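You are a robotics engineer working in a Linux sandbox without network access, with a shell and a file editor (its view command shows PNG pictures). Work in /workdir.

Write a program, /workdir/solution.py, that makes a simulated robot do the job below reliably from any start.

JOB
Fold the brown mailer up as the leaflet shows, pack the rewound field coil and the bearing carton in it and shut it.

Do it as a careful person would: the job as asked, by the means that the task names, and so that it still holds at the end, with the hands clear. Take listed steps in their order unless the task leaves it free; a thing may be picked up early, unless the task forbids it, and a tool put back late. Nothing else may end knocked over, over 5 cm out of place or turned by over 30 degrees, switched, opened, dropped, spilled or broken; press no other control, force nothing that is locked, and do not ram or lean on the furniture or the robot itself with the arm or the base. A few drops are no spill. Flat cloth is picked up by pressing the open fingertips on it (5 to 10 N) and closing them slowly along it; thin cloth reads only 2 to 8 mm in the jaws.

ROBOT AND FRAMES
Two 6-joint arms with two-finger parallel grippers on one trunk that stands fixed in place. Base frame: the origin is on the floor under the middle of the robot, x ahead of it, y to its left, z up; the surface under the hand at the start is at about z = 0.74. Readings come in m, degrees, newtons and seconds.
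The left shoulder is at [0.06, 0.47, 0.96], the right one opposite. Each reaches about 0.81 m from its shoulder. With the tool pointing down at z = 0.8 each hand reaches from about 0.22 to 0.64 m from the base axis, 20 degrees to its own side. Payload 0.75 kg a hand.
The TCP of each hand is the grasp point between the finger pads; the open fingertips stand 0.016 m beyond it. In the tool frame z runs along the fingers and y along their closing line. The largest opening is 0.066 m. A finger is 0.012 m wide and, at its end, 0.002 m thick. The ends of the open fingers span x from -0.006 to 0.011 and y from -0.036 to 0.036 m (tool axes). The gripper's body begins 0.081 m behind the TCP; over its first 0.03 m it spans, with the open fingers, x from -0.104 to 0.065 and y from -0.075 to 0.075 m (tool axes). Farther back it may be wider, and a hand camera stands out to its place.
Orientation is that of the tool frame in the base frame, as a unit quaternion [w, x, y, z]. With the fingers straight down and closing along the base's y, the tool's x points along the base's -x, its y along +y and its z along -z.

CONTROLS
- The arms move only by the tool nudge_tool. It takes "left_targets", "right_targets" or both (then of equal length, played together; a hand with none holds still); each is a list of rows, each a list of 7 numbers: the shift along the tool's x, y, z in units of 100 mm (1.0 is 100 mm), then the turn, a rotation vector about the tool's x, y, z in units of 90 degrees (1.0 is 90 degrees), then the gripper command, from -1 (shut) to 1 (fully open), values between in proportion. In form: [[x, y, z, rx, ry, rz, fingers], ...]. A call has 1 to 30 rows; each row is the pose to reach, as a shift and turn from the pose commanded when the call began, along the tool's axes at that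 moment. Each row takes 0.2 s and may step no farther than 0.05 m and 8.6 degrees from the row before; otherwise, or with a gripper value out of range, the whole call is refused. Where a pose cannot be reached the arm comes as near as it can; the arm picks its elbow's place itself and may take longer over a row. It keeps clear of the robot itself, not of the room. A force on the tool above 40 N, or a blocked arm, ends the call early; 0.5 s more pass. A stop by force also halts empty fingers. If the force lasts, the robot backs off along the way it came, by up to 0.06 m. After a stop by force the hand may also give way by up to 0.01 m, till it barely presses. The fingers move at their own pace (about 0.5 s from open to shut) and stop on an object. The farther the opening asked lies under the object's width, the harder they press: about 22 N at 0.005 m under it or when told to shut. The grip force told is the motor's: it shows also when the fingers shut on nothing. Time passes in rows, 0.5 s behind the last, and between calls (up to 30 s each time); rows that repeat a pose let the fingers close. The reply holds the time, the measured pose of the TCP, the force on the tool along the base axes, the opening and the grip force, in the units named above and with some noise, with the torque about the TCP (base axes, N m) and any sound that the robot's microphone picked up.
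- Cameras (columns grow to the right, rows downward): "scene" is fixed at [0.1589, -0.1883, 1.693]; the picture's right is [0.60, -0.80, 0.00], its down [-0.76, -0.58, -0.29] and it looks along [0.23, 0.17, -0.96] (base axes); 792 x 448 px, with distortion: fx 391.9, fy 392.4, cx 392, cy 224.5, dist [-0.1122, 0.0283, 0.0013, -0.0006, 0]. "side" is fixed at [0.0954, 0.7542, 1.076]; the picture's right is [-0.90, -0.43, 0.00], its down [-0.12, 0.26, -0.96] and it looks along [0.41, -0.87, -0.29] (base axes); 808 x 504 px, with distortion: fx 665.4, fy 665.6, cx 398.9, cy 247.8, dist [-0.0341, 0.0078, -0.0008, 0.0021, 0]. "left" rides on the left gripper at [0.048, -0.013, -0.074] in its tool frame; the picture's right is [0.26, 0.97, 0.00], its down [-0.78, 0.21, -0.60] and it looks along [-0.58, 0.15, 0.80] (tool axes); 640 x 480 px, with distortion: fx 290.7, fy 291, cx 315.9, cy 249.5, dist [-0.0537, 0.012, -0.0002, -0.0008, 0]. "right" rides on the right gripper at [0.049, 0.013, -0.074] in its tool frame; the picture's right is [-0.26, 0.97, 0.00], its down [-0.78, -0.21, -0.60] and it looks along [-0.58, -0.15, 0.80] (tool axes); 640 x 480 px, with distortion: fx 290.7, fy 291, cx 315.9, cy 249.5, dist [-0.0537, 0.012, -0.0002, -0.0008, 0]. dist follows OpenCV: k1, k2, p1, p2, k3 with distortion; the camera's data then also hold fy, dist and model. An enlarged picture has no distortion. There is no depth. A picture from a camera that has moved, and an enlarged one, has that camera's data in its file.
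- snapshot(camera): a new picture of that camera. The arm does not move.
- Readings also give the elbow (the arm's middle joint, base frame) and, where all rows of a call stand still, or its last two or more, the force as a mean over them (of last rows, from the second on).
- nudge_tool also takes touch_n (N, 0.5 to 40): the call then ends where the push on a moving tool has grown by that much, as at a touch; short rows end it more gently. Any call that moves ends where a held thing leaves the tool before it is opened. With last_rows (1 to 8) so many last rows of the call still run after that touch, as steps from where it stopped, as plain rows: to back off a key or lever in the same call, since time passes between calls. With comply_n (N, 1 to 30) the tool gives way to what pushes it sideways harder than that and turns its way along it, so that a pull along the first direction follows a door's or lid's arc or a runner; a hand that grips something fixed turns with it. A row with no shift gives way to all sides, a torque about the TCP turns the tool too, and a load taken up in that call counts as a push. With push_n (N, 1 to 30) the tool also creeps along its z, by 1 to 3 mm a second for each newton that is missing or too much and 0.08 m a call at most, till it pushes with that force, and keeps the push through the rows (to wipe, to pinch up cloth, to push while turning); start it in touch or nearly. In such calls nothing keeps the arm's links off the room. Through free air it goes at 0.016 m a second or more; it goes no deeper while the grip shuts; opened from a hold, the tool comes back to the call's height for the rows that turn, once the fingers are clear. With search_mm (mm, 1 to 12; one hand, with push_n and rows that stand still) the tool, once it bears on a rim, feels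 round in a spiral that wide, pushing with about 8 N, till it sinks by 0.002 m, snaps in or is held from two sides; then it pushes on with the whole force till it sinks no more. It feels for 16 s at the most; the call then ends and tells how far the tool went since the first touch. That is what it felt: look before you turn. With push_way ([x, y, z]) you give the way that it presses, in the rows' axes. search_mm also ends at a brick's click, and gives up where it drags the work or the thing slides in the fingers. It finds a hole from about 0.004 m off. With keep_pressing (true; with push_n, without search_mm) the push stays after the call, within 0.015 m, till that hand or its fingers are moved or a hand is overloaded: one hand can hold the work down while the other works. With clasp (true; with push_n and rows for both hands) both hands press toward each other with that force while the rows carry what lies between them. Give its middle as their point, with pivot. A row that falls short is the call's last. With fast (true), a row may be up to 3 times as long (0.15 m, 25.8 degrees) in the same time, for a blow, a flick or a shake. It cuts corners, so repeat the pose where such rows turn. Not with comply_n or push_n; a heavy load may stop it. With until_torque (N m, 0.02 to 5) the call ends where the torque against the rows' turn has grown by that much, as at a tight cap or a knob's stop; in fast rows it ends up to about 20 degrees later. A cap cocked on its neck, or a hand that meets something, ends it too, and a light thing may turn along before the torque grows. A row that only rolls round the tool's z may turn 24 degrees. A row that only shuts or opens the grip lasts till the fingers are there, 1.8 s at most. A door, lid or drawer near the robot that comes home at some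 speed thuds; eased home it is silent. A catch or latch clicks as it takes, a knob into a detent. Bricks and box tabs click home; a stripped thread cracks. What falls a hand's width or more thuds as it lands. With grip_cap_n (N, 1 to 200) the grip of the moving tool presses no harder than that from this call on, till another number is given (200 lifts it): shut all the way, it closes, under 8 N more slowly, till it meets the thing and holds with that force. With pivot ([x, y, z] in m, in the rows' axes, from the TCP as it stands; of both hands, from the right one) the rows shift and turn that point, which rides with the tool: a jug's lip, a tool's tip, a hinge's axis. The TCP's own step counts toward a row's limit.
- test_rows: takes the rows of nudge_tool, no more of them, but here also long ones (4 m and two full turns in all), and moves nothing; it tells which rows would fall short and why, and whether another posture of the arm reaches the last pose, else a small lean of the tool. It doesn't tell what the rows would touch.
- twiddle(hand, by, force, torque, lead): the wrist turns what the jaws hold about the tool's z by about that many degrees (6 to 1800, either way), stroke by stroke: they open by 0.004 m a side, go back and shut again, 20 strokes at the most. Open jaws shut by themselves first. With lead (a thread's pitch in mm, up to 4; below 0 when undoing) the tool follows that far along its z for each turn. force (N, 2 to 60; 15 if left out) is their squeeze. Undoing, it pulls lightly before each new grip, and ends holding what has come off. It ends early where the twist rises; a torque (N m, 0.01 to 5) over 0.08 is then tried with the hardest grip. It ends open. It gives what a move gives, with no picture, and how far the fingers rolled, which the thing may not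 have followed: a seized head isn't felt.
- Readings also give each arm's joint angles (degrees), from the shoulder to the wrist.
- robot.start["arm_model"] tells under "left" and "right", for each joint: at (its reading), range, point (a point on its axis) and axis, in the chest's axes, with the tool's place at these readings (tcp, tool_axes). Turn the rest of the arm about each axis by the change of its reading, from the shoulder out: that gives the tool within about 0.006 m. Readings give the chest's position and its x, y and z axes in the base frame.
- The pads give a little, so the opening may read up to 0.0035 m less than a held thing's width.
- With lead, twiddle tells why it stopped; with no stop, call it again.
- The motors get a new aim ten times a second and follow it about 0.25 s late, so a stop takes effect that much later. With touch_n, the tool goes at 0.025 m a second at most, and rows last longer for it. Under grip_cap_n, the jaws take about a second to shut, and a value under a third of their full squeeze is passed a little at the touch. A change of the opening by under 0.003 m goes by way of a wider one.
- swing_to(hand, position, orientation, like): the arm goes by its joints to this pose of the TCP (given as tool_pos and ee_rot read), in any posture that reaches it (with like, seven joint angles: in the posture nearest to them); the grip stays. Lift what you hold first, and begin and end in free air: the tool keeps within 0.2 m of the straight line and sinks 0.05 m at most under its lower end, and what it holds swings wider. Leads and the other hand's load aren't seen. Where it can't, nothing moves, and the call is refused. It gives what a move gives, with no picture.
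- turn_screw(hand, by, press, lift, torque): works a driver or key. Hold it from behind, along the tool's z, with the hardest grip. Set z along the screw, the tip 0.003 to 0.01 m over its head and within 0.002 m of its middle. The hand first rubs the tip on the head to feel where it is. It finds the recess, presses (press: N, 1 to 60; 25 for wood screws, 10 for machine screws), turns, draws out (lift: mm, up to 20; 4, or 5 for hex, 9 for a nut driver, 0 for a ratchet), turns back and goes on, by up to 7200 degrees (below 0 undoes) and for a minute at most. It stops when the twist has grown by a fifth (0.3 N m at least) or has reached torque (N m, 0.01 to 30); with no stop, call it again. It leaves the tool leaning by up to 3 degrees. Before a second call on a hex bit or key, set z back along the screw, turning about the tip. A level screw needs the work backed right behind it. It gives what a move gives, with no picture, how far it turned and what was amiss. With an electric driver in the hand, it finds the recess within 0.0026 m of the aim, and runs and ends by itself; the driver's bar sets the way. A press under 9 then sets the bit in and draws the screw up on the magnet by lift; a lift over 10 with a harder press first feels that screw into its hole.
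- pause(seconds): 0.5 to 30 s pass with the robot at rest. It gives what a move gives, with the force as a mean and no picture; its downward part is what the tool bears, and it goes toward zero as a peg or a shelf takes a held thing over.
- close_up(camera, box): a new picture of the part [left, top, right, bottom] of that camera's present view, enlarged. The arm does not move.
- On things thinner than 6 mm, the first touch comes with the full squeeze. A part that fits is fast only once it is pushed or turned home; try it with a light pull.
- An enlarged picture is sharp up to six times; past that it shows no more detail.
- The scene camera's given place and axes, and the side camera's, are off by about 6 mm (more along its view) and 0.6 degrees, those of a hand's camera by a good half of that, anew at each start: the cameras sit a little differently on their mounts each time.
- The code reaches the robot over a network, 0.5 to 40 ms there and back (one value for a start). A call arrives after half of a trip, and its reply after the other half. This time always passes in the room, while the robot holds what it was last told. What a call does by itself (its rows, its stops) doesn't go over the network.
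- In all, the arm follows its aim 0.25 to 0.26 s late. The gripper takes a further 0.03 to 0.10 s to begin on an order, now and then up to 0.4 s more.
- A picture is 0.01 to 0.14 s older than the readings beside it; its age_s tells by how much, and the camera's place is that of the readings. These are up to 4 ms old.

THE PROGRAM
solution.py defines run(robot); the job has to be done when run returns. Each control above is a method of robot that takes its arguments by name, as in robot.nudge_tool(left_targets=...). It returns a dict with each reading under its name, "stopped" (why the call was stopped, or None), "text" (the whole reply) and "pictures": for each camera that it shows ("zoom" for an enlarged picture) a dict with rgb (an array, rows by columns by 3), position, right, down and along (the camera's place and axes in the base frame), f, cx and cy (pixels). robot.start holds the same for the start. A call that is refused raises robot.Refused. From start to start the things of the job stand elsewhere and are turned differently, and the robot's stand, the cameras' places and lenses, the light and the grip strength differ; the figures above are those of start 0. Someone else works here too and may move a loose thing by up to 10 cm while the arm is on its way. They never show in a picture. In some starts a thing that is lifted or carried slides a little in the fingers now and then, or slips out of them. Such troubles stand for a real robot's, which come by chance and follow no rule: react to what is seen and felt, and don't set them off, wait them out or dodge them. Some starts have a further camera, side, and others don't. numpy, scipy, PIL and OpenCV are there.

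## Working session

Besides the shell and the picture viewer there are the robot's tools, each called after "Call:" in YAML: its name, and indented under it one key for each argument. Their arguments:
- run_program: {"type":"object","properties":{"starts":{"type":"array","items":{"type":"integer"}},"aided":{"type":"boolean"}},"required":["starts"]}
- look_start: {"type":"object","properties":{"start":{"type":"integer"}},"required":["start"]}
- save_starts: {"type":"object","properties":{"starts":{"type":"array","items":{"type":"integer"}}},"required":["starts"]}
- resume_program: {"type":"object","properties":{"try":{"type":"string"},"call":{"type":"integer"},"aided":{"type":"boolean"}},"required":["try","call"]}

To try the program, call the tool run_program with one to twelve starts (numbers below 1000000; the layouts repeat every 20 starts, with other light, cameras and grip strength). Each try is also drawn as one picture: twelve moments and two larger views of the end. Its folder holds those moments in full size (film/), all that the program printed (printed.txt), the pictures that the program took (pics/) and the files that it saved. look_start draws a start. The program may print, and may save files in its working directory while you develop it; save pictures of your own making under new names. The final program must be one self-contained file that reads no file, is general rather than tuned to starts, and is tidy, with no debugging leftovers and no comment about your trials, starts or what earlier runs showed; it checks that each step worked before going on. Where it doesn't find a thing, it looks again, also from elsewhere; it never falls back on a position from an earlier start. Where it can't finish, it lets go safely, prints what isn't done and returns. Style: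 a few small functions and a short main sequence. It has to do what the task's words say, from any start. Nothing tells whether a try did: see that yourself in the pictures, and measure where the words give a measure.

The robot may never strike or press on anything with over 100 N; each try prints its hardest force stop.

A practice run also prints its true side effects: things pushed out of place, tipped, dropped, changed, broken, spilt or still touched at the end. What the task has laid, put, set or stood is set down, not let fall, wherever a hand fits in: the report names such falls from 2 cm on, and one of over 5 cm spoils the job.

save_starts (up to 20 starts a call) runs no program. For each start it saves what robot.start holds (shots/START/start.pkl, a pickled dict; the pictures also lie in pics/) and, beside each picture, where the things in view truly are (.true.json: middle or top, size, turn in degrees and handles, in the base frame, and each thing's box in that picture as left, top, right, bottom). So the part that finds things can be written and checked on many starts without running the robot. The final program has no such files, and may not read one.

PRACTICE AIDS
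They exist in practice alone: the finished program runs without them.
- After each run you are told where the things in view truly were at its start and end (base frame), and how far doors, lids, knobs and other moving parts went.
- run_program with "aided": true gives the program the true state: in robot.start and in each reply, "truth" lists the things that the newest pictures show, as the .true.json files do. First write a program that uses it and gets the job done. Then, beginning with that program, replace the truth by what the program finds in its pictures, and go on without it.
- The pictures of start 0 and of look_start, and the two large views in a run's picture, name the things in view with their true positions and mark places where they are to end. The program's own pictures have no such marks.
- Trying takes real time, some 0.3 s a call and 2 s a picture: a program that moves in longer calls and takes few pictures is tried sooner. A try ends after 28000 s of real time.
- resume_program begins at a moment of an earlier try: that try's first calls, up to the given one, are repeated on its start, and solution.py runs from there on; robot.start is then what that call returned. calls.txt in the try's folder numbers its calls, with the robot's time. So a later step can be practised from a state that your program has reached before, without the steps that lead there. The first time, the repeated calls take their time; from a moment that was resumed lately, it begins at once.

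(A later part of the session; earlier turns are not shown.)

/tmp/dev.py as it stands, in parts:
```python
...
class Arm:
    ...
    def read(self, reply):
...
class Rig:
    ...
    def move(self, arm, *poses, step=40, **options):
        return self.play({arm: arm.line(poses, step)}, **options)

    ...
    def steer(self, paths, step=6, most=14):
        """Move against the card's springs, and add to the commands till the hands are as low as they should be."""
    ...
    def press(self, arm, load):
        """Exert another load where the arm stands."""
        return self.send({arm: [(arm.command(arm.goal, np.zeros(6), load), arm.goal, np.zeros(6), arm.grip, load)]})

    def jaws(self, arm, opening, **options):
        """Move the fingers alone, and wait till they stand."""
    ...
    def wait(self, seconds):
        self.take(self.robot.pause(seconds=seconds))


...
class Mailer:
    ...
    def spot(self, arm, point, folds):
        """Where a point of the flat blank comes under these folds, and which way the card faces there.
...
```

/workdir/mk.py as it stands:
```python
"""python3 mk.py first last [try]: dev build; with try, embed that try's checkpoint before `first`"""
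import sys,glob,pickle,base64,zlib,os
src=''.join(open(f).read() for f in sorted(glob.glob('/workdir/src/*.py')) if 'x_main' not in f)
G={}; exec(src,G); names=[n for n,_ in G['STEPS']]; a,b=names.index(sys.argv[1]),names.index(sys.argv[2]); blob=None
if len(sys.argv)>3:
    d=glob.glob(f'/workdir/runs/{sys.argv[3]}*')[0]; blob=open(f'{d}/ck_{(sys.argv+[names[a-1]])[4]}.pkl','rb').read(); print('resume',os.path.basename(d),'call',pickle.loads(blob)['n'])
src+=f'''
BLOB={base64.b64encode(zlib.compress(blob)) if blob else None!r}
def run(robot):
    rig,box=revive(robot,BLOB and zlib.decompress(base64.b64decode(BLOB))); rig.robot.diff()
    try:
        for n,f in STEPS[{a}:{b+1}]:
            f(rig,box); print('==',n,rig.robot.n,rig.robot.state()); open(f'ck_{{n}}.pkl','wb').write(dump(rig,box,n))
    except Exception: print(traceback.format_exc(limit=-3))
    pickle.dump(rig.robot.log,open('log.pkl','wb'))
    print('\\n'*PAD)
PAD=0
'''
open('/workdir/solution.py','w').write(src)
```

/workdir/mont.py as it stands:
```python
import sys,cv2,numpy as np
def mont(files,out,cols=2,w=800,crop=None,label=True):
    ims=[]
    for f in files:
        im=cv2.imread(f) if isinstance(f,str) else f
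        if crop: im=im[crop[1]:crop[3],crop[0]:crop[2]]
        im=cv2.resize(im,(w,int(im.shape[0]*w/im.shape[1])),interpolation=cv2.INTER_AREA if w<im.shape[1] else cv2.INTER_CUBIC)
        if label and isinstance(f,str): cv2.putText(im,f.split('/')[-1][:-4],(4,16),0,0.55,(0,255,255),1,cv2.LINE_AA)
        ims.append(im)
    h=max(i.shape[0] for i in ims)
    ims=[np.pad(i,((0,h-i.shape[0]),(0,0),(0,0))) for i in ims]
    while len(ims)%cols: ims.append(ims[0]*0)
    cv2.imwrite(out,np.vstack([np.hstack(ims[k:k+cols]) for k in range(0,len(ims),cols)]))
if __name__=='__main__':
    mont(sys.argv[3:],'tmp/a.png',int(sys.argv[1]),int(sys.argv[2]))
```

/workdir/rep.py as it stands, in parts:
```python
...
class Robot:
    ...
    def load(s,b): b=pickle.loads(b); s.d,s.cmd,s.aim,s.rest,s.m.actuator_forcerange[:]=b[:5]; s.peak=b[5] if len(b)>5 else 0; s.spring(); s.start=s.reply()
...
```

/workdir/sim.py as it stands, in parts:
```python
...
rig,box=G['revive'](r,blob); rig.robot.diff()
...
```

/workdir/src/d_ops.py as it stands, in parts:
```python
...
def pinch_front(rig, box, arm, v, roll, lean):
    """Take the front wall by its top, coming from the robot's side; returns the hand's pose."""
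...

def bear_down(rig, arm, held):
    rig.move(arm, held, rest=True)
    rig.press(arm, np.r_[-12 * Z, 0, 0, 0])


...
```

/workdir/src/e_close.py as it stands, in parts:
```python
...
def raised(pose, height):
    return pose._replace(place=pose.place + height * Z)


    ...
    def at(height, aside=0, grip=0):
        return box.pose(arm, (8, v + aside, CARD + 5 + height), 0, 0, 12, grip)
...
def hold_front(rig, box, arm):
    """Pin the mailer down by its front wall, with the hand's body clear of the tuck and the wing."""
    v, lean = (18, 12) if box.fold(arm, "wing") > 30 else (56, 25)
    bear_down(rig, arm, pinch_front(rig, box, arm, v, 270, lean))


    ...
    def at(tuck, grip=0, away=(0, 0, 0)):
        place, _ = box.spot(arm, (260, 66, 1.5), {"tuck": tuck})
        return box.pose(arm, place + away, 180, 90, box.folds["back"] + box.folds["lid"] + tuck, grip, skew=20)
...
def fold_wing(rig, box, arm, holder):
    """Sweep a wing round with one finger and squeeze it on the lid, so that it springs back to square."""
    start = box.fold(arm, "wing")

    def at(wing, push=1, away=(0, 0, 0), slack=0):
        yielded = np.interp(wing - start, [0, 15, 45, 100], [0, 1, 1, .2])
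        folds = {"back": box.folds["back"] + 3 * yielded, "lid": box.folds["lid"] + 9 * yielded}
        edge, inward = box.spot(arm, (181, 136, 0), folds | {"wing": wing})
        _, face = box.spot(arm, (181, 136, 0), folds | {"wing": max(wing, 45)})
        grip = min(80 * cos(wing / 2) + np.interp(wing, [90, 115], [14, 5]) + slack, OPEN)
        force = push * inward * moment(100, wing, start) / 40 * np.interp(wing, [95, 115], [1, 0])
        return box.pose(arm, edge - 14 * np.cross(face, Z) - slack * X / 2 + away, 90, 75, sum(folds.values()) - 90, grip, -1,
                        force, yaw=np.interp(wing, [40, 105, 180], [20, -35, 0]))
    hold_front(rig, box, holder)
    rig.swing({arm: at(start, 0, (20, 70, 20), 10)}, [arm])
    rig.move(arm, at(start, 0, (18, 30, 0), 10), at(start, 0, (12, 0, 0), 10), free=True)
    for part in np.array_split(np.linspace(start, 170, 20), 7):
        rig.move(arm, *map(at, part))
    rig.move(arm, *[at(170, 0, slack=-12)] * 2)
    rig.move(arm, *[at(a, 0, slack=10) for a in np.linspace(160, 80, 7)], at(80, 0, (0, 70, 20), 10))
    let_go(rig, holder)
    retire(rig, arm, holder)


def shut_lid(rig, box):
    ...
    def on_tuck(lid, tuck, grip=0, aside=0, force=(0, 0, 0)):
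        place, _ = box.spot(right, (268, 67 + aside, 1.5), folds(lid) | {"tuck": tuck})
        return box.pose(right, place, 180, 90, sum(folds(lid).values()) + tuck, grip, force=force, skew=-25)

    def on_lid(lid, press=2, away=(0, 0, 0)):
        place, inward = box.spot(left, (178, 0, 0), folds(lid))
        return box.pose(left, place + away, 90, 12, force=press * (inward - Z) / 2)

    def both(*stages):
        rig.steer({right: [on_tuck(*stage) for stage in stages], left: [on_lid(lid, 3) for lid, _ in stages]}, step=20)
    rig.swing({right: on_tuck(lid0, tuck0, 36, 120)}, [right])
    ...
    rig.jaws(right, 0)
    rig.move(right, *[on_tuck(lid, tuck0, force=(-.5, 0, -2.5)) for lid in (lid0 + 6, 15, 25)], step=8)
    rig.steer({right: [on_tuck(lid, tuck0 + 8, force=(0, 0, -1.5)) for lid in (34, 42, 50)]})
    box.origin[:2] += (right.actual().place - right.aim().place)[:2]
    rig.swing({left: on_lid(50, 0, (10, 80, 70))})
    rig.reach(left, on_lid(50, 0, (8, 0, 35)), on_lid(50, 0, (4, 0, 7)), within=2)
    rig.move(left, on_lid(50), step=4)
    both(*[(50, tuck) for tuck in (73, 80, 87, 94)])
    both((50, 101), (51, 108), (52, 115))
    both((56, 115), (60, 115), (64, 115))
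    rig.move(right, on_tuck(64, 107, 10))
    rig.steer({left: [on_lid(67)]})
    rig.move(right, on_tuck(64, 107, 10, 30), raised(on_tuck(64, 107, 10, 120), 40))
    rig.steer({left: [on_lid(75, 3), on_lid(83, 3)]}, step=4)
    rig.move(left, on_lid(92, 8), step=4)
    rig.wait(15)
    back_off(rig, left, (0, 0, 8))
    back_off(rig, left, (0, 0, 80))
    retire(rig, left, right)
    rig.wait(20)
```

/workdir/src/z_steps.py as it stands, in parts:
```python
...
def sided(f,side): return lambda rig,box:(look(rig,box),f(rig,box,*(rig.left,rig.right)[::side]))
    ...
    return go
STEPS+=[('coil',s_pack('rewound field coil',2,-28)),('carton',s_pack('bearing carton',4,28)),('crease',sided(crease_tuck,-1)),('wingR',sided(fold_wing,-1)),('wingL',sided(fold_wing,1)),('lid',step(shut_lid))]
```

```bash
cd /workdir; python3 - <<'E'
s=open('src/e_close.py').read()
s=s.replace('''        rig.steer({right: [on_tuck(*stage) for stage in stages], left: [on_lid(lid, 3) for lid, _ in stages]}, step=20)''','''        rig.steer({right: [on_tuck(lid, tuck, force=np.array([1.8, 0, .8]) * (tuck - 65) / 50) for lid, tuck in stages],
                   left: [on_lid(lid + (tuck - 65) / 20, 1 + (tuck - 65) / 16) for lid, tuck in stages]}, step=20)''')
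s=s.replace("rig.steer({left: [on_lid(67)]})","rig.steer({left: [on_lid(68)]})")
open('src/e_close.py','w').write(s)
E
python3 sim.py lid lid mu=0.35 mc=0.35 tag='"b"' frm='"a"' views='((120,20),)' film=3 span=.40 2>&1 | tail -22| cut -c1-200; python3 sim.py lid lid tag='"b"' frm='"a"' views='((120,20),)' film=3 span=.40 2>&1 | tail -22| cut -c1-200; python3 mk.py lid lid 040 wingL
```

```text
101 t195 L3 tip(13,-0,103.3) e(0.4,-0.2,0.1) op-1.1 | L=49 T=62
102 t196 L5 tip(14,1,102.9) e(1.8,0.8,0.8) op-1.1 R5 tip(-51,-67,102.2) e(-1.2,-0.1,-0.5) op3.5 | L=50 T=91 at=(363,32,0,h-5,t0)
103 t198 L5 tip(14,3,100.1) e(3.8,3.3,0.4) op-1.1 R5 tip(-38,-70,88.4) e(0.1,-2.8,-4.7) op3.8 | L=57 T=101 rw=96 at=(370,32,4,h0,t2)
104 t198 L1 tip(14,4,100.0) e(4.4,4.0,0.3) op-1.1 R1 tip(-38,-69,92.6) e(0.2,-2.2,-0.5) op3.9 | L=58 T=102 at=(367,29,5,h-0,t3)
105 t200 L3 tip(13,3,92.2) e(9.3,3.2,3.0) op-1.1 R3 tip(-34,-71,75.8) e(8.2,-4.4,2.9) op4.7 | L=65 T=104 rw=97 rt=90 at=(370,30,4,h2,t2)
106 t200 L1 tip(12,3,91.3) e(8.3,3.4,2.1) op-1.1 R1 tip(-34,-71,73.8) e(7.7,-3.9,0.8) op4.9 | rw=98 at=(369,32,3,h2,t2)
107 t201 L1 tip(11,3,90.7) e(7.8,2.7,1.5) op-1.1 R1 tip(-34,-71,72.4) e(7.6,-4.2,-0.5) op5.0 | lo=89 rw=100 at=(369,32,2,h2,t1)
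108 t202 R2 tip(-39,-71,72.6) e(8.2,-3.9,-0.8) op10.1 | L=67 T=100 rw=99 rt=89 at=(368,34,0,h2,t0)
109 t203 L1 tip(9,3,88.4) e(6.4,2.9,0.6) op-1.1 | rw=100 at=(367,34,0,h2,t0)
110 t204 R4 tip(-48,-187,114.3) e(-0.1,0.2,0.8) op10.0 | rw=95 at=(363,33,0,h1,t0)
111 t205 L5 tip(2,1,68.1) e(3.3,1.5,-5.0) op-1.0 | L=88 T=91
112 t206 L1 tip(-3,1,68.8) e(-1.5,1.1,-4.3) op-1.0 | 
113 t207 L1 tip(-2,1,72.7) e(-1.1,0.5,-0.4) op-1.0 | 
114 t208 L3 tip(-4,3,64.9) e(-1.5,2.6,0.9) op-1.0 | L=91 T=88
115 t223 | at=(364,33,0,h1,t0)
116 t224 L2 tip(-2,0,75.8) e(0.5,0.2,3.9) op-1.0 | 
117 t225 L4 tip(-2,0,155.8) e(0.5,0.2,3.8) op-1.0 | 
118 t231 L26 tip(-37,238,148.5) e(0.1,0.3,3.8) op66.0 R26 tip(16,-264,145.6) e(0.2,-0.2,0.9) op66.0 | 
119 t251 | 
== lid 74s q4>2 F=85 B=91 L=91 T=88 lfe=90 lbe=90 lw=95 lo=89 lt=89 li=90 rfe=90 rbe=90 rw=95 ro=90 rt=89 ri=90 at=(364,33,0,h1,t0) 
    R-f1 / tuck 31.9; R-f-1 / tuck 16.2; L-f-1 / lid 9.9; R wing / R-f1 11.3; R top / R-f1 5.7; L-f1 / lid 6.9 
    near: 
  File "/tmp/dev.py", line 283, in steer
    raise Trouble("something is in the hand's way")
Trouble: something is in the hand's way
93 t182 R25 tip(37,-187,198.2) e(-0.3,0.1,-0.0) op36.0 | 
94 t184 R5 tip(37,-67,198.3) e(-0.2,0.1,0.0) op36.0 | 
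95 t185 R2 tip(38,-67,198.4) e(0.0,0.1,0.2) op3.4 | B=85
96 t186 R2 tip(38,-67,198.4) e(0.0,0.1,0.2) op3.4 | 
97 t188 R9 tip(-28,-67,170.7) e(0.1,0.1,-0.1) op3.5 | B=91 L=23 T=57
98 t190 R11 tip(-64,-67,120.4) e(-0.2,0.1,0.5) op3.4 | L=48 T=64
99 t192 L6 tip(22,79,173.3) e(-0.7,-0.7,-0.0) op-1.0 | 
100 t194 L5 tip(16,-0,110.3) e(-0.5,-0.5,0.0) op-1.0 | 
101 t195 L3 tip(12,-0,104.0) e(-0.4,-0.2,0.7) op-1.0 | L=50 T=62
102 t196 L5 tip(12,-1,103.1) e(0.2,-0.7,1.0) op-1.1 R5 tip(-54,-68,100.4) e(-3.3,-0.8,-2.3) op3.5 | L=51 T=91 lo=89 at=(362,31,0,h-6,t0)
103 t197 L1 tip(12,-1,103.2) e(0.7,-1.1,1.0) op-1.0 R1 tip(-53,-69,100.6) e(-2.8,-1.5,-2.0) op3.5 | at=(363,30,0,h-6,t0)
104 t198 L5 tip(15,3,101.5) e(5.4,3.1,1.8) op-1.1 R5 tip(-39,-70,88.9) e(-0.9,-3.0,-4.1) op4.4 | L=56 T=99 lo=90 rw=92 at=(373,30,4,h-2,t2)
105 t199 L1 tip(16,4,100.8) e(6.3,3.9,1.1) op-1.1 R1 tip(-41,-70,92.0) e(-2.5,-2.6,-1.0) op4.9 | T=100 rw=91 at=(369,29,3,h-4,t2)
106 t200 L3 tip(14,2,92.4) e(10.0,2.7,3.2) op-1.1 R3 tip(-37,-73,72.9) e(4.7,-6.2,0.3) op5.3 | L=65 T=101 rw=90 rt=90 at=(372,27,2,h-2,t1)
107 t201 L1 tip(14,3,92.2) e(10.5,3.0,3.0) op-1.1 R1 tip(-36,-74,72.7) e(5.4,-6.6,0.0) op5.5 | lo=89 at=(373,27,2,h-2,t1)
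108 t202 L1 tip(15,2,92.2) e(11.1,2.3,3.0) op-1.1 R1 tip(-35,-75,72.3) e(6.6,-7.4,-0.3) op5.5 | at=(373,26,2,h-2,t1)
109 t202 L1 tip(15,0,92.3) e(11.6,0.7,3.1) op-1.1 R1 tip(-34,-75,72.1) e(7.7,-8.3,-0.5) op5.6 | rw=91 at=(374,25,2,h-2,t1)
110 t203 L1 tip(16,-2,92.5) e(12.1,-1.0,3.3) op-1.1 R1 tip(-33,-76,72.0) e(8.6,-9.0,-0.6) op5.7 | T=100 rt=91 at=(375,23,2,h-2,t1)
{'right-finger1 / tuck': np.float64(36.646608000795524), 'right-finger-1 / tuck': np.float64(21.39778368249449), 'left-finger-1 / lid': np.float64(15.844276195400559), 'right wing / right-finger1': np
resume 040_start0 call 350
```

Call:
resume_program:
  try: "040_start0"
  call: 350
  aided: true

```text
start 0: the program ran to its end; ended at 726 s after 28 calls; force stops 0; side effects: none; picture: runs/046_start0/film.png
truly, at the start (base frame, m): brown mailer middle [0.349, 0.038, 0.741], turned -70.0 degrees; rewound field coil middle [0.471, -0.202, 0.748], turned -18.0 degrees; brown mailer inside top [0.353, 0.039, 0.743], turned -70.0 degrees; bearing carton middle [0.356, -0.248, 0.748], turned -115.0 degrees; brown mailer right inner wall middle [0.417, -0.144, 0.741], turned to 0.0 degrees (shut 90.0, open 0.0); brown mailer right wall top middle [0.405, -0.112, 0.741], turned to 0.0 degrees (shut 90.0, open 0.0); brown mailer right front ear middle [0.308, -0.1, 0.741], turned to -0.0 degrees (shut 90.0, open 0.0); brown mailer right outer wall middle [0.393, -0.08, 0.741], turned to -0.0 degrees (shut 90.0, open 0.0); brown mailer left outer wall middle [0.306, 0.155, 0.741], turned to -0.0 degrees (shut 90.0, open 0.0); brown mailer left back ear middle [0.391, 0.176, 0.741], turned to 0.0 degrees (shut 90.0, open 0.0); brown mailer left wall top middle [0.294, 0.188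, 0.741], turned to 0.0 degrees (shut 90.0, open 0.0); brown mailer back wall middle [0.432, 0.068, 0.741], turned to -0.0 degrees (shut 90.0, open 0.0); brown mailer left front ear middle [0.228, 0.115, 0.741], turned to -0.0 degrees (shut 90.0, open 0.0); brown mailer front wall middle [0.267, 0.007, 0.741], turned to 0.0 degrees (shut 90.0, open 0.0); brown mailer left inner wall middle [0.282, 0.22, 0.741], turned to 0.0 degrees (shut 90.0, open 0.0); brown mailer right back ear middle [0.47, -0.04, 0.741], turned to 0.0 degrees (shut 90.0, open 0.0)
truly, at the end (base frame, m): brown mailer middle [0.337, 0.024, 0.741], turned -74.0 degrees; rewound field coil middle [0.336, 0.06, 0.751], turned 14.0 degrees; brown mailer inside top [0.341, 0.025, 0.743], turned -74.0 degrees; bearing carton middle [0.351, -0.002, 0.751], turned 15.0 degrees; yellow pilot lamp middle [0.37, 0.351, 0.763], turned -90.0 degrees; red link plug middle [0.31, 0.349, 0.762], turned -90.0 degrees; red pilot lamp middle [0.37, 0.395, 0.763], turned -90.0 degrees; blue link plug middle [0.31, 0.395, 0.762], turned -90.0 degrees; brown mailer left wall top middle [0.312, 0.111, 0.805], turned to 82.6 degrees (shut 90.0, open 0.0); lamp block middle [0.34, 0.395, 0.747], turned -90.0 degrees; brown mailer right wall top middle [0.363, -0.062, 0.805], turned to 88.8 degrees (shut 90.0, open 0.0); brown mailer left outer wall middle [0.311, 0.114, 0.773], turned to 89.6 degrees (shut 90.0, open 0.0); brown mailer left inner wall middle [0.313, 0.107, 0.774], turned to 96.7 degrees (shut 90.0, open 0.0); brown mailer left lid wing middle [0.317, 0.103, 0.779], turned to 91.0 degrees (shut 90.0, open 0.0); brown mailer right front ear middle [0.329, -0.072, 0.774], turned to 89.5 degrees (shut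 90.0, open 0.0); brown mailer right outer wall middle [0.364, -0.065, 0.773], turned to 89.5 degrees (shut 90.0, open 0.0)
truly, parts that move: brown mailer right inner wall turns from 90 (shut) to 0 (open) degrees: 0 at the start, 0 to 90.5 on the way, 90.5 at the end; brown mailer right wall top turns from 90 (shut) to 0 (open) degrees: 0 at the start, 0 to 89 on the way, 88.8 at the end; brown mailer right front ear turns from 90 (shut) to 0 (open) degrees: -0 at the start, -0 to 89.5 on the way, 89.5 at the end; brown mailer right outer wall turns from 90 (shut) to 0 (open) degrees: -0 at the start, -0 to 89.6 on the way, 89.5 at the end; brown mailer left outer wall turns from 90 (shut) to 0 (open) degrees: -0 at the start, -0 to 89.6 on the way, 89.6 at the end; brown mailer left back ear turns from 90 (shut) to 0 (open) degrees: 0 at the start, 0 to 89.5 on the way, 89.5 at the end; brown mailer left wall top turns from 90 (shut) to 0 (open) degrees: 0 at the start, 0 to 82.9 on the way, 82.6 at the end; brown mailer back wall turns from 90 (shut) to 0 (open) degrees: -0 at the start, -0 to 91.2 on the way, 90.1 at the end
inferred {'front': 86, 'back': 88, 'right outer': 90}
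353 t656 R28 tip(34,-187,194.8) e(0.1,-0.4,-1.8) op35.5 | rbe=90 at=(351,40,0,h2,t0)
354 t657 R5 tip(33,-66,196.5) e(-1.3,0.7,-0.1) op35.5 | L=-1 T=57 rfe=90 ro=90 ri=90
355 t658 R2 tip(34,-66,194.4) e(-0.1,1.3,-2.2) op1.9 | L=-2 T=55 at=(352,40,1,h3,t0)
356 t659 R2 tip(34,-66,194.4) e(-0.0,1.4,-2.1) op1.9 | at=(353,40,1,h3,t0)
357 t661 R9 tip(-33,-68,163.1) e(-4.1,-1.3,-5.3) op2.3 | F=86 L=28 at=(351,39,0,h4,t0)
358 t664 R10 tip(-64,-69,115.3) e(-1.4,-1.6,-2.4) op2.0 | B=91 L=52 T=63 at=(350,39,0,h3,t0)
359 t665 R1 tip(-64,-68,116.9) e(-0.8,-1.2,-0.7) op2.0 | L=51 T=64
360 t666 L5 tip(22,81,172.6) e(-0.6,1.1,-0.7) op0.1 | L=50 li=97
361 t668 L5 tip(18,1,109.2) e(1.4,0.7,-1.1) op0.1 | 
362 t669 L3 tip(12,-0,103.1) e(-0.4,-0.5,-0.1) op0.1 | 
363 t670 L5 tip(13,0,102.3) e(1.2,0.4,0.2) op0.1 R5 tip(-52,-66,104.4) e(-1.5,1.0,1.6) op2.1 | L=51 T=90 rw=94 at=(351,40,0,h4,t0)
364 t672 L5 tip(13,3,99.8) e(3.2,2.8,0.1) op0.1 R5 tip(-37,-68,90.3) e(0.8,-1.1,-3.0) op3.6 | L=57 T=99 rw=93 at=(359,43,2,h10,t2)
365 t673 L1 tip(13,3,99.5) e(3.5,2.5,-0.2) op0.1 R1 tip(-37,-68,90.5) e(1.0,-1.2,-2.8) op3.8 | at=(359,42,2,h10,t1)
366 t674 L1 tip(14,2,99.4) e(4.2,2.2,-0.3) op0.1 R1 tip(-38,-68,92.5) e(0.4,-1.1,-0.7) op3.9 | at=(358,41,2,h9,t1)
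367 t675 L3 tip(11,2,92.7) e(7.0,2.1,3.5) op0.1 R3 tip(-36,-70,77.9) e(5.9,-2.9,5.0) op5.4 | F=85 L=64 T=101 rw=91 at=(358,41,2,h11,t1)
368 t675 L1 tip(9,2,90.1) e(5.2,2.5,0.9) op0.1 R1 tip(-37,-70,73.0) e(4.6,-2.6,0.1) op4.8 | L=67 T=100 rw=92 at=(357,41,2,h11,t1)
369 t676 R2 tip(-41,-71,73.5) e(6.7,-3.5,0.1) op10.4 | F=84 T=99 at=(354,43,0,h13,t0)
370 t677 L1 tip(7,2,89.5) e(4.4,2.3,1.7) op0.1 | T=98
371 t678 R4 tip(-46,-186,117.0) e(2.0,1.2,3.5) op9.8 | B=90 L=65 rw=89 at=(337,24,0,h16,t0)
372 t680 L5 tip(-3,-4,71.7) e(-2.0,-3.5,-1.5) op0.1 | L=85 T=93
373 t681 L3 tip(-3,-2,65.8) e(-1.6,-2.4,1.9) op0.1 | L=92 T=87
374 t697 | 
375 t698 L2 tip(-0,2,67.2) e(1.8,1.5,-4.7) op0.1 | 
376 t699 L3 tip(-0,1,147.7) e(1.6,1.3,-4.2) op0.1 | 
377 t705 L30 tip(6,233,140.9) e(-1.8,-0.8,-3.8) op65.7 R30 tip(-12,-272,147.6) e(-0.2,-0.4,2.9) op66.1 | 
378 t726 | 
== lid 378 lw=91 lo=90 lt=83 li=97 rfe=90 ro=90 rt=89 at=(337,24,0,h16,t0)
```

```bash
cd /workdir; head -14 runs/046*/printed.txt | cut -c1-200
```

```text
inferred {'front': 86, 'back': 88, 'right outer': 90}
353 t656 R28 tip(34,-187,194.8) e(0.1,-0.4,-1.8) op35.5 | rbe=90 at=(351,40,0,h2,t0)
354 t657 R5 tip(33,-66,196.5) e(-1.3,0.7,-0.1) op35.5 | L=-1 T=57 rfe=90 ro=90 ri=90
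355 t658 R2 tip(34,-66,194.4) e(-0.1,1.3,-2.2) op1.9 | L=-2 T=55 at=(352,40,1,h3,t0)
356 t659 R2 tip(34,-66,194.4) e(-0.0,1.4,-2.1) op1.9 | at=(353,40,1,h3,t0)
357 t661 R9 tip(-33,-68,163.1) e(-4.1,-1.3,-5.3) op2.3 | F=86 L=28 at=(351,39,0,h4,t0)
358 t664 R10 tip(-64,-69,115.3) e(-1.4,-1.6,-2.4) op2.0 | B=91 L=52 T=63 at=(350,39,0,h3,t0)
359 t665 R1 tip(-64,-68,116.9) e(-0.8,-1.2,-0.7) op2.0 | L=51 T=64
360 t666 L5 tip(22,81,172.6) e(-0.6,1.1,-0.7) op0.1 | L=50 li=97
361 t668 L5 tip(18,1,109.2) e(1.4,0.7,-1.1) op0.1 | 
362 t669 L3 tip(12,-0,103.1) e(-0.4,-0.5,-0.1) op0.1 | 
363 t670 L5 tip(13,0,102.3) e(1.2,0.4,0.2) op0.1 R5 tip(-52,-66,104.4) e(-1.5,1.0,1.6) op2.1 | L=51 T=90 rw=94 at=(351,40,0,h4,t0)
364 t672 L5 tip(13,3,99.8) e(3.2,2.8,0.1) op0.1 R5 tip(-37,-68,90.3) e(0.8,-1.1,-3.0) op3.6 | L=57 T=99 rw=93 at=(359,43,2,h10,t2)
365 t673 L1 tip(13,3,99.5) e(3.5,2.5,-0.2) op0.1 R1 tip(-37,-68,90.5) e(1.0,-1.2,-2.8) op3.8 | at=(359,42,2,h10,t1)
```

View /workdir/runs/046_start0/film.png

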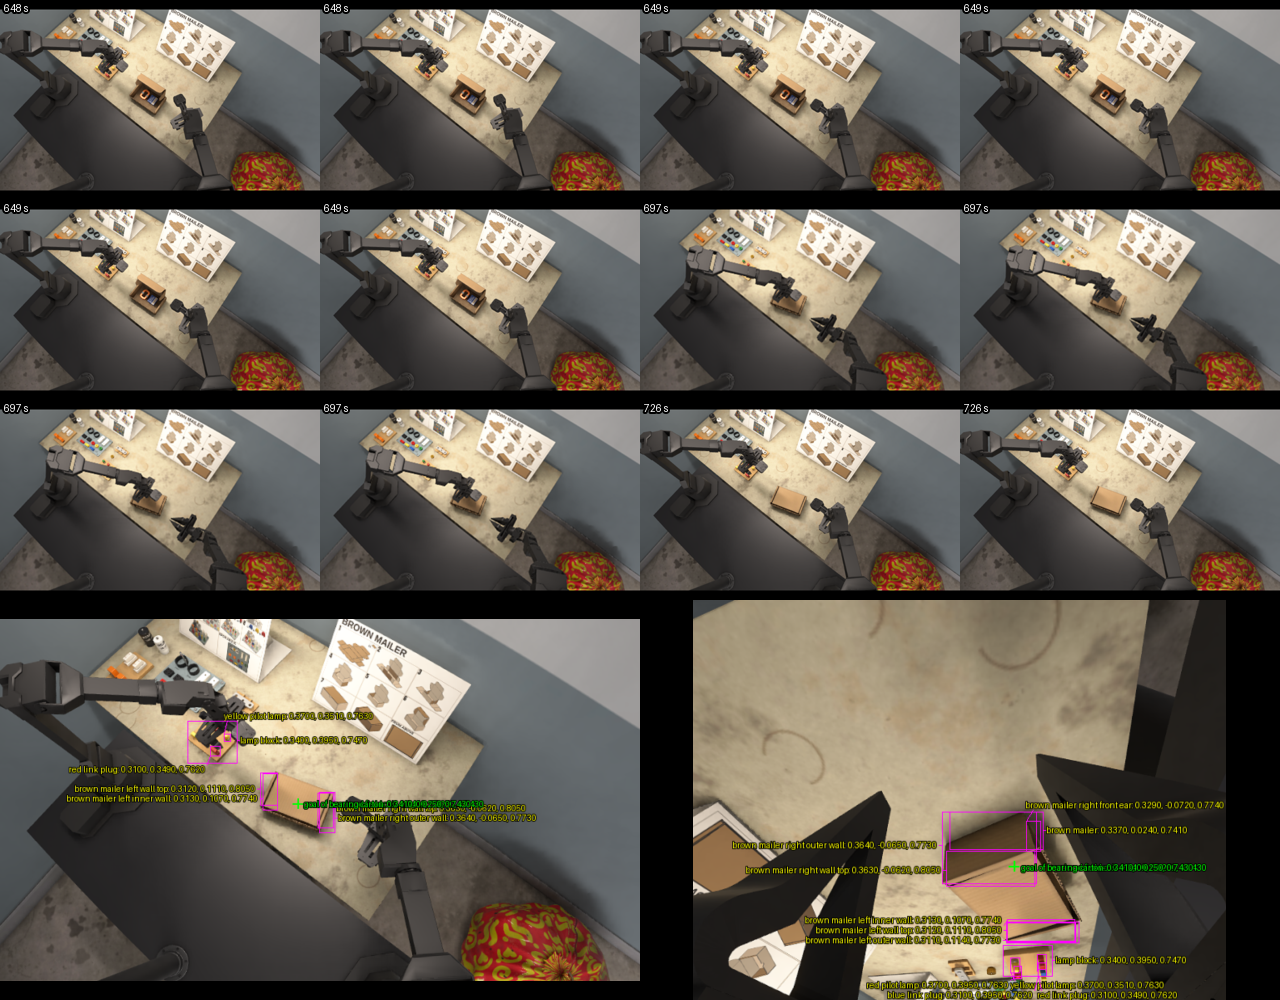

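```bash
cd /workdir
python3 - <<'E'
import pickle
L=pickle.load(open('runs/046_start0/log.pkl','rb'))
for n,k,kw,r in L[-7:]:
    print(n,[(t['name'][13:],t.get('now'),t['centre']) for t in r.get('truth',[]) if 'lid' in t['name'] or 'tuck' in t['name']], [l for l in r['text'].split('\n') if 'heard' in l])
E
```

```text
372 [('lid', 84.7, [0.338, 0.025, 0.809]), ('tuck flap', 92.7, [0.285, 0.009, 0.786]), ('left lid wing', 91.0, [0.313, 0.102, 0.786]), ('right lid wing', 88.9, [0.359, -0.055, 0.786])] []
373 [('lid', 92.2, [0.338, 0.025, 0.802]), ('tuck flap', 87.2, [0.286, 0.009, 0.772]), ('left lid wing', 91.0, [0.316, 0.103, 0.779]), ('right lid wing', 89.1, [0.362, -0.054, 0.779])] []
374 [('lid', 92.3, [0.339, 0.025, 0.802]), ('tuck flap', 87.0, [0.286, 0.009, 0.772]), ('left lid wing', 91.0, [0.317, 0.103, 0.779]), ('right lid wing', 89.1, [0.362, -0.054, 0.779])] []
375 [('lid', 92.3, [0.339, 0.025, 0.802]), ('left lid wing', 91.0, [0.317, 0.103, 0.779]), ('tuck flap', 87.0, [0.286, 0.009, 0.772]), ('right lid wing', 89.1, [0.362, -0.054, 0.779])] []
376 [('lid', 92.3, [0.339, 0.025, 0.802]), ('left lid wing', 91.0, [0.317, 0.103, 0.779]), ('right lid wing', 89.1, [0.362, -0.054, 0.779]), ('tuck flap', 87.0, [0.286, 0.009, 0.772])] []
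377 [('left lid wing', 91.0, [0.317, 0.103, 0.779])] []
378 [('left lid wing', 91.0, [0.317, 0.103, 0.779])] []
```

```bash
cd /workdir; cp src/e_close.py tmp/e_close_v6.bak; python3 - <<'E'
s=open('src/e_close.py').read()
s=s.replace('''    rig.move(arm, *[at(170, 0, slack=-12)] * 2)
''','''    rig.move(arm, *[at(170, 0, slack=-12)] * 2)
    if arm is rig.right:  # folded farther, this wing leaves room for a finger behind the tuck
        rig.wait(15)
''')
s=s.replace("np.linspace(160, 80, 7)], at(80, 0, (0, 70, 20), 10))","np.linspace(160, 90, 7)], at(90, 0, (0, 70, 20), 10))")
s=s.replace('''    bear_down(rig, arm, pinch_front(rig, box, arm, v, 270, lean))''','''    bear_down(rig, arm, pinch_front(rig, box, arm, v, 270, lean), -1.5)''')
s=s.replace("box.spot(right, (268, 67 + aside, 1.5)","box.spot(right, (269, 67 + aside, 1.5)").replace("force=force, skew=-25)","force=force, skew=-22)")
s=s.replace('''    both((50, 101), (51, 108), (52, 115))
    both((56, 115), (60, 115), (64, 115))
    rig.move(right, on_tuck(64, 107, 10))''','''    both((50, 100), (51, 106), (52, 112))
    both((56, 112), (60, 112), (63, 110))
    rig.move(right, on_tuck(63, 102))
    rig.jaws(right, 8)''').replace("on_tuck(64, 107, 10, 30), raised(on_tuck(64, 107, 10, 120), 40))","on_tuck(63, 102, 8, 30), raised(on_tuck(63, 102, 8, 120), 40))").replace("on_lid(68)","on_lid(66)")
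open('src/e_close.py','w').write(s)
s=open('src/d_ops.py').read()
s=s.replace('''def bear_down(rig, arm, held):
    rig.move(arm, held, rest=True)
    rig.press(arm, np.r_[-12 * Z, 0, 0, 0])''','''def bear_down(rig, arm, held, ahead=0):
    rig.move(arm, held, rest=True)
    rig.press(arm, np.array([ahead, 0, -12, 0, 0, 0]))''')
open('src/d_ops.py','w').write(s)
s=open('src/z_steps.py').read()
s=s.replace("('wingR',sided(fold_wing,-1)),('wingL',sided(fold_wing,1)),","('wingL',sided(fold_wing,1)),('wingR',sided(fold_wing,-1)),")
open('src/z_steps.py','w').write(s)
E
cp tmp/ck_a_wingL.pkl tmp/ck_c_wingL.pkl; python3 sim.py wingR lid mu=0.6 mc=0.4 tag='"b"' frm='"c"' views='((120,20),)' film=3 span=.40 2>&1 | tail -62| cut -c1-200; python3 mk.py wingR lid 040 wingL
```

```text
93 t182 L25 tip(-91,150,110.8) e(-0.0,0.0,-0.0) op50.0 | 
94 t184 L7 tip(-61,18,50.8) e(0.4,0.3,-0.0) op50.0 | 
95 t185 L2 tip(-61,18,50.7) e(0.4,0.3,-0.1) op3.6 | B=85 L=0
96 t186 L2 tip(-61,18,50.7) e(0.4,0.3,-0.1) op3.6 | 
97 t187 L2 tip(-61,18,50.7) e(0.4,0.3,-0.1) op3.6 | 
98 t188 L1 tip(-61,18,50.7) e(-0.2,0.0,-0.1) op3.6 | lo=89 at=(362,32,1,h-6,t0)
99 t194 R30 tip(70,-135,147.0) e(-0.1,0.1,0.1) op66.0 | L=1 at=(362,31,2,h-6,t2)
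100 t195 R1 tip(69,-135,147.0) e(-0.2,0.1,0.0) op66.0 | 
101 t196 R4 tip(61,-65,126.9) e(-0.6,-0.3,-0.0) op66.0 | rw=99
102 t197 R3 tip(44,-59,124.9) e(1.9,-1.2,0.2) op59.0 | rw=102 at=(362,31,2,h-5,t2)
103 t198 R3 tip(37,-57,121.6) e(4.0,-2.8,0.0) op48.1 | B=88 L=2 rw=112
104 t199 R3 tip(38,-54,120.5) e(3.0,-3.5,-1.2) op40.9 | B=89 rw=122
105 t200 R3 tip(42,-52,120.9) e(4.1,-4.4,-1.3) op33.5 | B=88 L=1 rw=133
106 t202 R3 tip(47,-50,121.8) e(4.4,-4.7,-1.8) op25.7 | B=87 L=2 lo=90 rw=145
107 t203 R3 tip(53,-48,122.8) e(4.2,-4.6,-2.1) op17.8 | B=86 rw=158
108 t204 R2 tip(57,-47,123.3) e(3.8,-4.3,-2.2) op12.5 | B=85 L=1 rw=166 at=(362,31,3,h-5,t2)
109 t204 R2 tip(56,-45,124.2) e(2.9,-2.6,-1.0) op5.8 | L=5 rw=176 at=(362,32,3,h-5,t3)
110 t219 | at=(362,32,3,h-4,t3)
111 t222 R10 tip(52,-142,146.9) e(1.2,-0.8,-0.1) op66.0 | B=86 L=1 rw=108 at=(362,32,3,h-4,t2)
112 t223 L1 tip(-62,17,50.8) e(-0.9,-1.4,0.0) op3.6 | lo=89 at=(361,32,0,h-5,t0)
113 t224 L2 tip(-61,17,50.7) e(0.1,-0.5,-0.1) op40.0 | B=85
114 t225 L7 tip(-105,144,110.8) e(-0.1,-0.1,-0.0) op40.0 | 
115 t232 L30 tip(-59,203,131.6) e(-0.0,-0.1,0.1) op66.0 R30 tip(16,-264,144.7) e(0.1,-0.2,-0.0) op66.0 | 
116 t234 L9 tip(-37,238,144.8) e(0.0,-0.1,0.1) op66.0 R9 tip(16,-264,144.7) e(0.0,-0.2,-0.0) op66.0 | 
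== wingR 58s q4>0 F=85 B=85 L=1 T=54 lfe=90 lbe=90 lw=95 lo=89 lt=89 li=90 rfe=90 rbe=90 rw=108 ro=90 rt=89 ri=90 at=(361,32,0,h-5,t0) 
    front / L-f1 12.6; front l / L-f1 8.9; front / L-f-1 14.0; front l / L-f-1 5.4; R wing / R-f1 7.8; lid / R-f-1 15.3 
    near: 
117 t240 R28 tip(39,-187,199.3) e(-0.2,0.2,-0.1) op36.0 | 
118 t242 R5 tip(39,-67,199.3) e(-0.1,0.2,-0.0) op36.0 | 
119 t243 R2 tip(39,-67,199.3) e(-0.0,0.2,-0.0) op3.4 | 
120 t244 R2 tip(39,-67,199.3) e(-0.0,0.2,-0.0) op3.4 | 
121 t246 R11 tip(-29,-67,171.1) e(0.2,0.2,-0.3) op3.5 | B=91 L=23 T=56
122 t249 R13 tip(-65,-67,120.3) e(0.1,0.2,0.5) op3.4 | L=48 T=63
123 t251 L6 tip(22,79,173.2) e(-0.7,-0.8,-0.0) op-1.0 | 
124 t253 L5 tip(16,-0,110.2) e(-0.6,-0.5,-0.1) op-1.0 | 
125 t254 L3 tip(12,-0,102.6) e(-0.2,-0.3,-0.7) op-1.0 | L=51 T=61
126 t255 L5 tip(13,0,102.9) e(1.4,0.4,0.8) op-1.1 R5 tip(-53,-67,101.0) e(-2.0,-0.1,-0.9) op3.5 | L=50 T=92 at=(362,32,0,h-4,t0)
127 t256 L3 tip(13,2,100.3) e(3.3,2.1,0.4) op-1.1 R3 tip(-40,-69,90.4) e(0.9,-1.5,-2.4) op3.6 | L=53 T=106 at=(364,33,0,h-1,t0)
128 t257 L1 tip(14,3,101.2) e(4.0,2.5,1.3) op-1.1 R1 tip(-39,-68,92.3) e(1.6,-1.3,-0.4) op3.6 | L=52 rw=107 at=(364,33,1,h-1,t0)
129 t258 L3 tip(9,1,92.4) e(4.7,1.5,2.0) op-1.1 R3 tip(-41,-70,73.7) e(4.0,-2.7,-0.1) op3.6 | L=63 rw=108 at=(365,32,0,h-1,t0)
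130 t259 L1 tip(9,1,92.1) e(4.4,1.2,1.7) op-1.1 R1 tip(-42,-70,73.1) e(3.6,-2.9,-0.7) op3.6 | 
131 t260 R2 tip(-49,-70,72.6) e(2.2,-2.9,-2.2) op3.5 | L=64 T=100 at=(363,31,0,h-2,t0)
132 t261 R2 tip(-50,-69,74.6) e(0.9,-1.6,-0.3) op8.0 | 
133 t261 L1 tip(6,0,90.9) e(2.5,0.2,1.2) op-1.1 | 
134 t263 R4 tip(-51,-187,117.4) e(-0.1,0.2,2.4) op8.0 | at=(362,31,0,h-2,t0)
135 t264 L6 tip(1,-0,71.7) e(2.1,-0.3,-1.4) op-1.1 | L=84 T=93
136 t265 L3 tip(0,1,65.0) e(2.2,1.3,1.1) op-1.0 | B=90 L=92 T=86 at=(361,33,0,h-2,t0)
137 t280 | B=89 L=93 ri=91 at=(361,32,0,h-2,t0)
138 t281 L2 tip(-2,0,69.4) e(-0.0,0.1,-2.6) op-1.0 | 
139 t282 L3 tip(-2,0,149.4) e(0.0,0.0,-2.6) op-1.0 | 
140 t288 L26 tip(-32,239,142.2) e(0.1,0.3,-2.5) op66.0 R26 tip(11,-264,147.2) e(0.2,-0.1,2.5) op66.0 | 
141 t308 | 
== lid 74s q4>1 F=85 B=89 L=93 T=86 lfe=90 lbe=90 lw=95 lo=89 lt=89 li=90 rfe=90 rbe=90 rw=108 ro=90 rt=89 ri=91 at=(361,32,0,h-2,t0) 
    R-f1 / tuck 17.6; R-f-1 / tuck 15.0; L-f-1 / lid 9.5; R wing / R-f1 3.0; L-f1 / lid 8.4 
    near: 
resume 040_start0 call 350
```

```bash
cd /workdir; python3 - <<'E'
s=open('src/e_close.py').read()
s=s.replace("270, lean), -1.5)","270, lean))")
open('src/e_close.py','w').write(s)
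s=open('src/d_ops.py').read()
s=s.replace('''def bear_down(rig, arm, held, ahead=0):
    rig.move(arm, held, rest=True)
    rig.press(arm, np.array([ahead, 0, -12, 0, 0, 0]))''','''def bear_down(rig, arm, held):
    rig.move(arm, held, rest=True)
    rig.press(arm, np.r_[-12 * Z, 0, 0, 0])''')
open('src/d_ops.py','w').write(s)
E
python3 mk.py wingR lid 040 wingL
```

```text
resume 040_start0 call 350
```

Call:
resume_program:
  try: "040_start0"
  call: 350
  aided: true

```text
start 0: the program ran to its end; ended at 790 s after 54 calls; force stops 0; side effects: none; picture: runs/047_start0/film.png
truly, at the start (base frame, m): brown mailer middle [0.349, 0.038, 0.741], turned -70.0 degrees; rewound field coil middle [0.471, -0.202, 0.748], turned -18.0 degrees; brown mailer inside top [0.353, 0.039, 0.743], turned -70.0 degrees; bearing carton middle [0.356, -0.248, 0.748], turned -115.0 degrees; brown mailer right inner wall middle [0.417, -0.144, 0.741], turned to 0.0 degrees (shut 90.0, open 0.0); brown mailer right wall top middle [0.405, -0.112, 0.741], turned to 0.0 degrees (shut 90.0, open 0.0); brown mailer right front ear middle [0.308, -0.1, 0.741], turned to -0.0 degrees (shut 90.0, open 0.0); brown mailer right outer wall middle [0.393, -0.08, 0.741], turned to -0.0 degrees (shut 90.0, open 0.0); brown mailer left outer wall middle [0.306, 0.155, 0.741], turned to -0.0 degrees (shut 90.0, open 0.0); brown mailer left back ear middle [0.391, 0.176, 0.741], turned to 0.0 degrees (shut 90.0, open 0.0); brown mailer left wall top middle [0.294, 0.188, 0.741], turned to 0.0 degrees (shut 90.0, open 0.0); brown mailer back wall middle [0.432, 0.068, 0.741], turned to -0.0 degrees (shut 90.0, open 0.0); brown mailer left front ear middle [0.228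, 0.115, 0.741], turned to -0.0 degrees (shut 90.0, open 0.0); brown mailer front wall middle [0.267, 0.007, 0.741], turned to 0.0 degrees (shut 90.0, open 0.0); brown mailer left inner wall middle [0.282, 0.22, 0.741], turned to 0.0 degrees (shut 90.0, open 0.0); brown mailer right back ear middle [0.47, -0.04, 0.741], turned to 0.0 degrees (shut 90.0, open 0.0)
truly, at the end (base frame, m): brown mailer middle [0.349, 0.037, 0.741], turned -83.0 degrees; rewound field coil middle [0.353, 0.073, 0.751], turned 6.0 degrees; brown mailer inside top [0.353, 0.038, 0.743], turned -83.0 degrees; bearing carton middle [0.361, 0.011, 0.751], turned 7.0 degrees; yellow pilot lamp middle [0.37, 0.351, 0.763], turned -90.0 degrees; red link plug middle [0.31, 0.349, 0.762], turned -90.0 degrees; brown mailer left wall top middle [0.338, 0.127, 0.805], turned to 82.7 degrees (shut 90.0, open 0.0); red pilot lamp middle [0.37, 0.395, 0.763], turned -90.0 degrees; blue link plug middle [0.31, 0.395, 0.762], turned -90.0 degrees; brown mailer left outer wall middle [0.337, 0.13, 0.773], turned to 89.6 degrees (shut 90.0, open 0.0); brown mailer left inner wall middle [0.338, 0.123, 0.774], turned to 96.6 degrees (shut 90.0, open 0.0); brown mailer left lid wing middle [0.34, 0.119, 0.779], turned to 91.0 degrees (shut 90.0, open 0.0); lamp block middle [0.34, 0.395, 0.747], turned -90.0 degrees; brown mailer left front ear middle [0.303, 0.122, 0.774], turned to 89.5 degrees (shut 90.0, open 0.0); brown mailer right wall top middle [0.361, -0.052, 0.805], turned to 88.9 degrees (shut 90.0, open 0.0); brown mailer right front ear middle [0.326, -0.056, 0.774], turned to 89.5 degrees (shut 90.0, open 0.0)
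truly, parts that move: brown mailer right inner wall turns from 90 (shut) to 0 (open) degrees: 0 at the start, 0 to 90.5 on the way, 90.5 at the end; brown mailer right wall top turns from 90 (shut) to 0 (open) degrees: 0 at the start, 0 to 89 on the way, 88.9 at the end; brown mailer right front ear turns from 90 (shut) to 0 (open) degrees: -0 at the start, -0 to 89.5 on the way, 89.5 at the end; brown mailer right outer wall turns from 90 (shut) to 0 (open) degrees: -0 at the start, -0 to 89.6 on the way, 89.6 at the end; brown mailer left outer wall turns from 90 (shut) to 0 (open) degrees: -0 at the start, -0 to 89.6 on the way, 89.6 at the end; brown mailer left back ear turns from 90 (shut) to 0 (open) degrees: 0 at the start, 0 to 89.5 on the way, 89.5 at the end; brown mailer left wall top turns from 90 (shut) to 0 (open) degrees: 0 at the start, 0 to 82.9 on the way, 82.7 at the end; brown mailer back wall turns from 90 (shut) to 0 (open) degrees: -0 at the start, -0 to 91.2 on the way, 90.6 at the end
-3.6,-1.0,-1.9) op39.6 | 
375 t710 L30 tip(-23,202,131.4) e(-1.3,1.4,-0.5) op65.5 R30 tip(33,-275,141.2) e(-0.5,0.4,0.1) op66.2 | 
376 t713 L10 tip(6,233,144.0) e(-1.7,0.7,-0.7) op65.5 R10 tip(-14,-272,145.1) e(-2.2,0.1,0.4) op66.2 | 
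== wingR 376 lfe=90 lw=91 lo=90 lt=83 li=96 rw=103 rt=89 at=(353,41,0,h3,t0)
inferred {'front': 84, 'back': 88, 'right outer': 89}
379 t719 R28 tip(29,-186,195.8) e(0.9,1.4,-0.5) op36.0 | 
380 t721 R5 tip(28,-67,195.1) e(0.6,0.2,-1.2) op36.0 | 
381 t722 R2 tip(29,-66,193.5) e(1.3,0.7,-2.7) op2.0 | L=-1 T=56 at=(354,41,0,h3,t0)
382 t723 R2 tip(29,-66,193.5) e(1.5,0.8,-2.7) op2.0 | at=(354,41,1,h3,t0)
383 t726 R9 tip(-34,-69,163.9) e(-3.8,-1.5,-4.8) op2.1 | L=27 at=(351,40,0,h4,t0)
384 t728 R11 tip(-64,-68,117.1) e(-0.3,-1.2,-0.3) op2.2 | B=91 L=50 T=65 at=(351,40,0,h3,t0)
385 t730 L5 tip(24,80,173.4) e(1.3,0.4,0.1) op0.0 | 
386 t731 L5 tip(18,-0,111.4) e(1.6,-0.2,1.1) op0.0 | T=64
387 t732 L3 tip(11,-0,102.9) e(-1.3,-0.5,-0.4) op0.0 | 
388 t734 L5 tip(12,1,101.1) e(0.4,0.6,-1.0) op0.0 R5 tip(-53,-66,101.4) e(-1.8,1.3,-0.7) op2.2 | L=52 T=92 at=(353,42,0,h4,t0)
389 t736 L3 tip(14,3,98.0) e(3.8,2.7,-1.9) op0.0 R3 tip(-41,-66,89.8) e(-0.7,0.8,-3.1) op2.7 | L=57 T=102 at=(358,44,0,h6,t0)
390 t736 L1 tip(13,4,98.8) e(3.0,3.4,-1.0) op0.0 R1 tip(-41,-66,90.5) e(-0.5,0.8,-2.3) op2.7 | L=56 at=(357,44,1,h7,t0)
391 t737 L1 tip(13,3,99.9) e(2.9,3.1,0.1) op0.0 R1 tip(-40,-66,92.5) e(0.1,0.7,-0.4) op2.8 | L=55 at=(357,44,1,h7,t1)
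392 t738 L3 tip(10,4,94.1) e(6.4,3.5,3.7) op0.0 R3 tip(-40,-66,80.0) e(5.4,1.0,6.0) op3.6 | L=62 T=103 at=(358,44,1,h8,t0)
393 t739 L1 tip(9,3,89.9) e(4.6,2.5,-0.5) op0.0 R1 tip(-42,-67,72.1) e(3.3,0.2,-1.9) op3.1 | L=66 T=102 rw=104 at=(358,44,0,h8,t0)
394 t740 R2 tip(-49,-67,72.3) e(1.8,-0.0,-2.7) op2.3 | T=99 rfe=89 at=(355,42,0,h6,t0)
395 t741 R2 tip(-51,-66,73.0) e(0.7,0.9,-2.0) op8.6 | L=67 rfe=90 rw=105 at=(356,44,0,h6,t0)
396 t742 L1 tip(7,2,89.7) e(3.2,1.6,0.0) op0.0 | 
397 t743 R4 tip(-50,-186,114.0) e(0.6,0.6,-1.0) op8.4 | li=97 rw=103 at=(349,38,0,h7,t0)
398 t745 L6 tip(-3,-1,72.9) e(-1.8,-1.4,-0.2) op0.0 | L=84 T=93
399 t746 L3 tip(-3,1,65.4) e(-1.4,1.1,1.4) op0.0 | L=92 T=88
400 t762 | 
401 t763 L2 tip(-4,1,67.5) e(-1.6,0.7,-4.5) op0.0 | at=(349,37,0,h7,t0)
402 t764 L3 tip(-3,1,148.5) e(-0.7,0.6,-3.4) op0.0 | 
403 t770 L28 tip(8,232,144.5) e(0.3,0.2,-0.2) op66.0 R28 tip(-16,-273,143.5) e(-1.1,-0.9,-1.2) op66.0 | 
404 t790 | 
== lid 404 lfe=90 lw=91 lo=90 lt=83 li=97 rfe=90 rt=89 at=(349,37,0,h7,t0)
```

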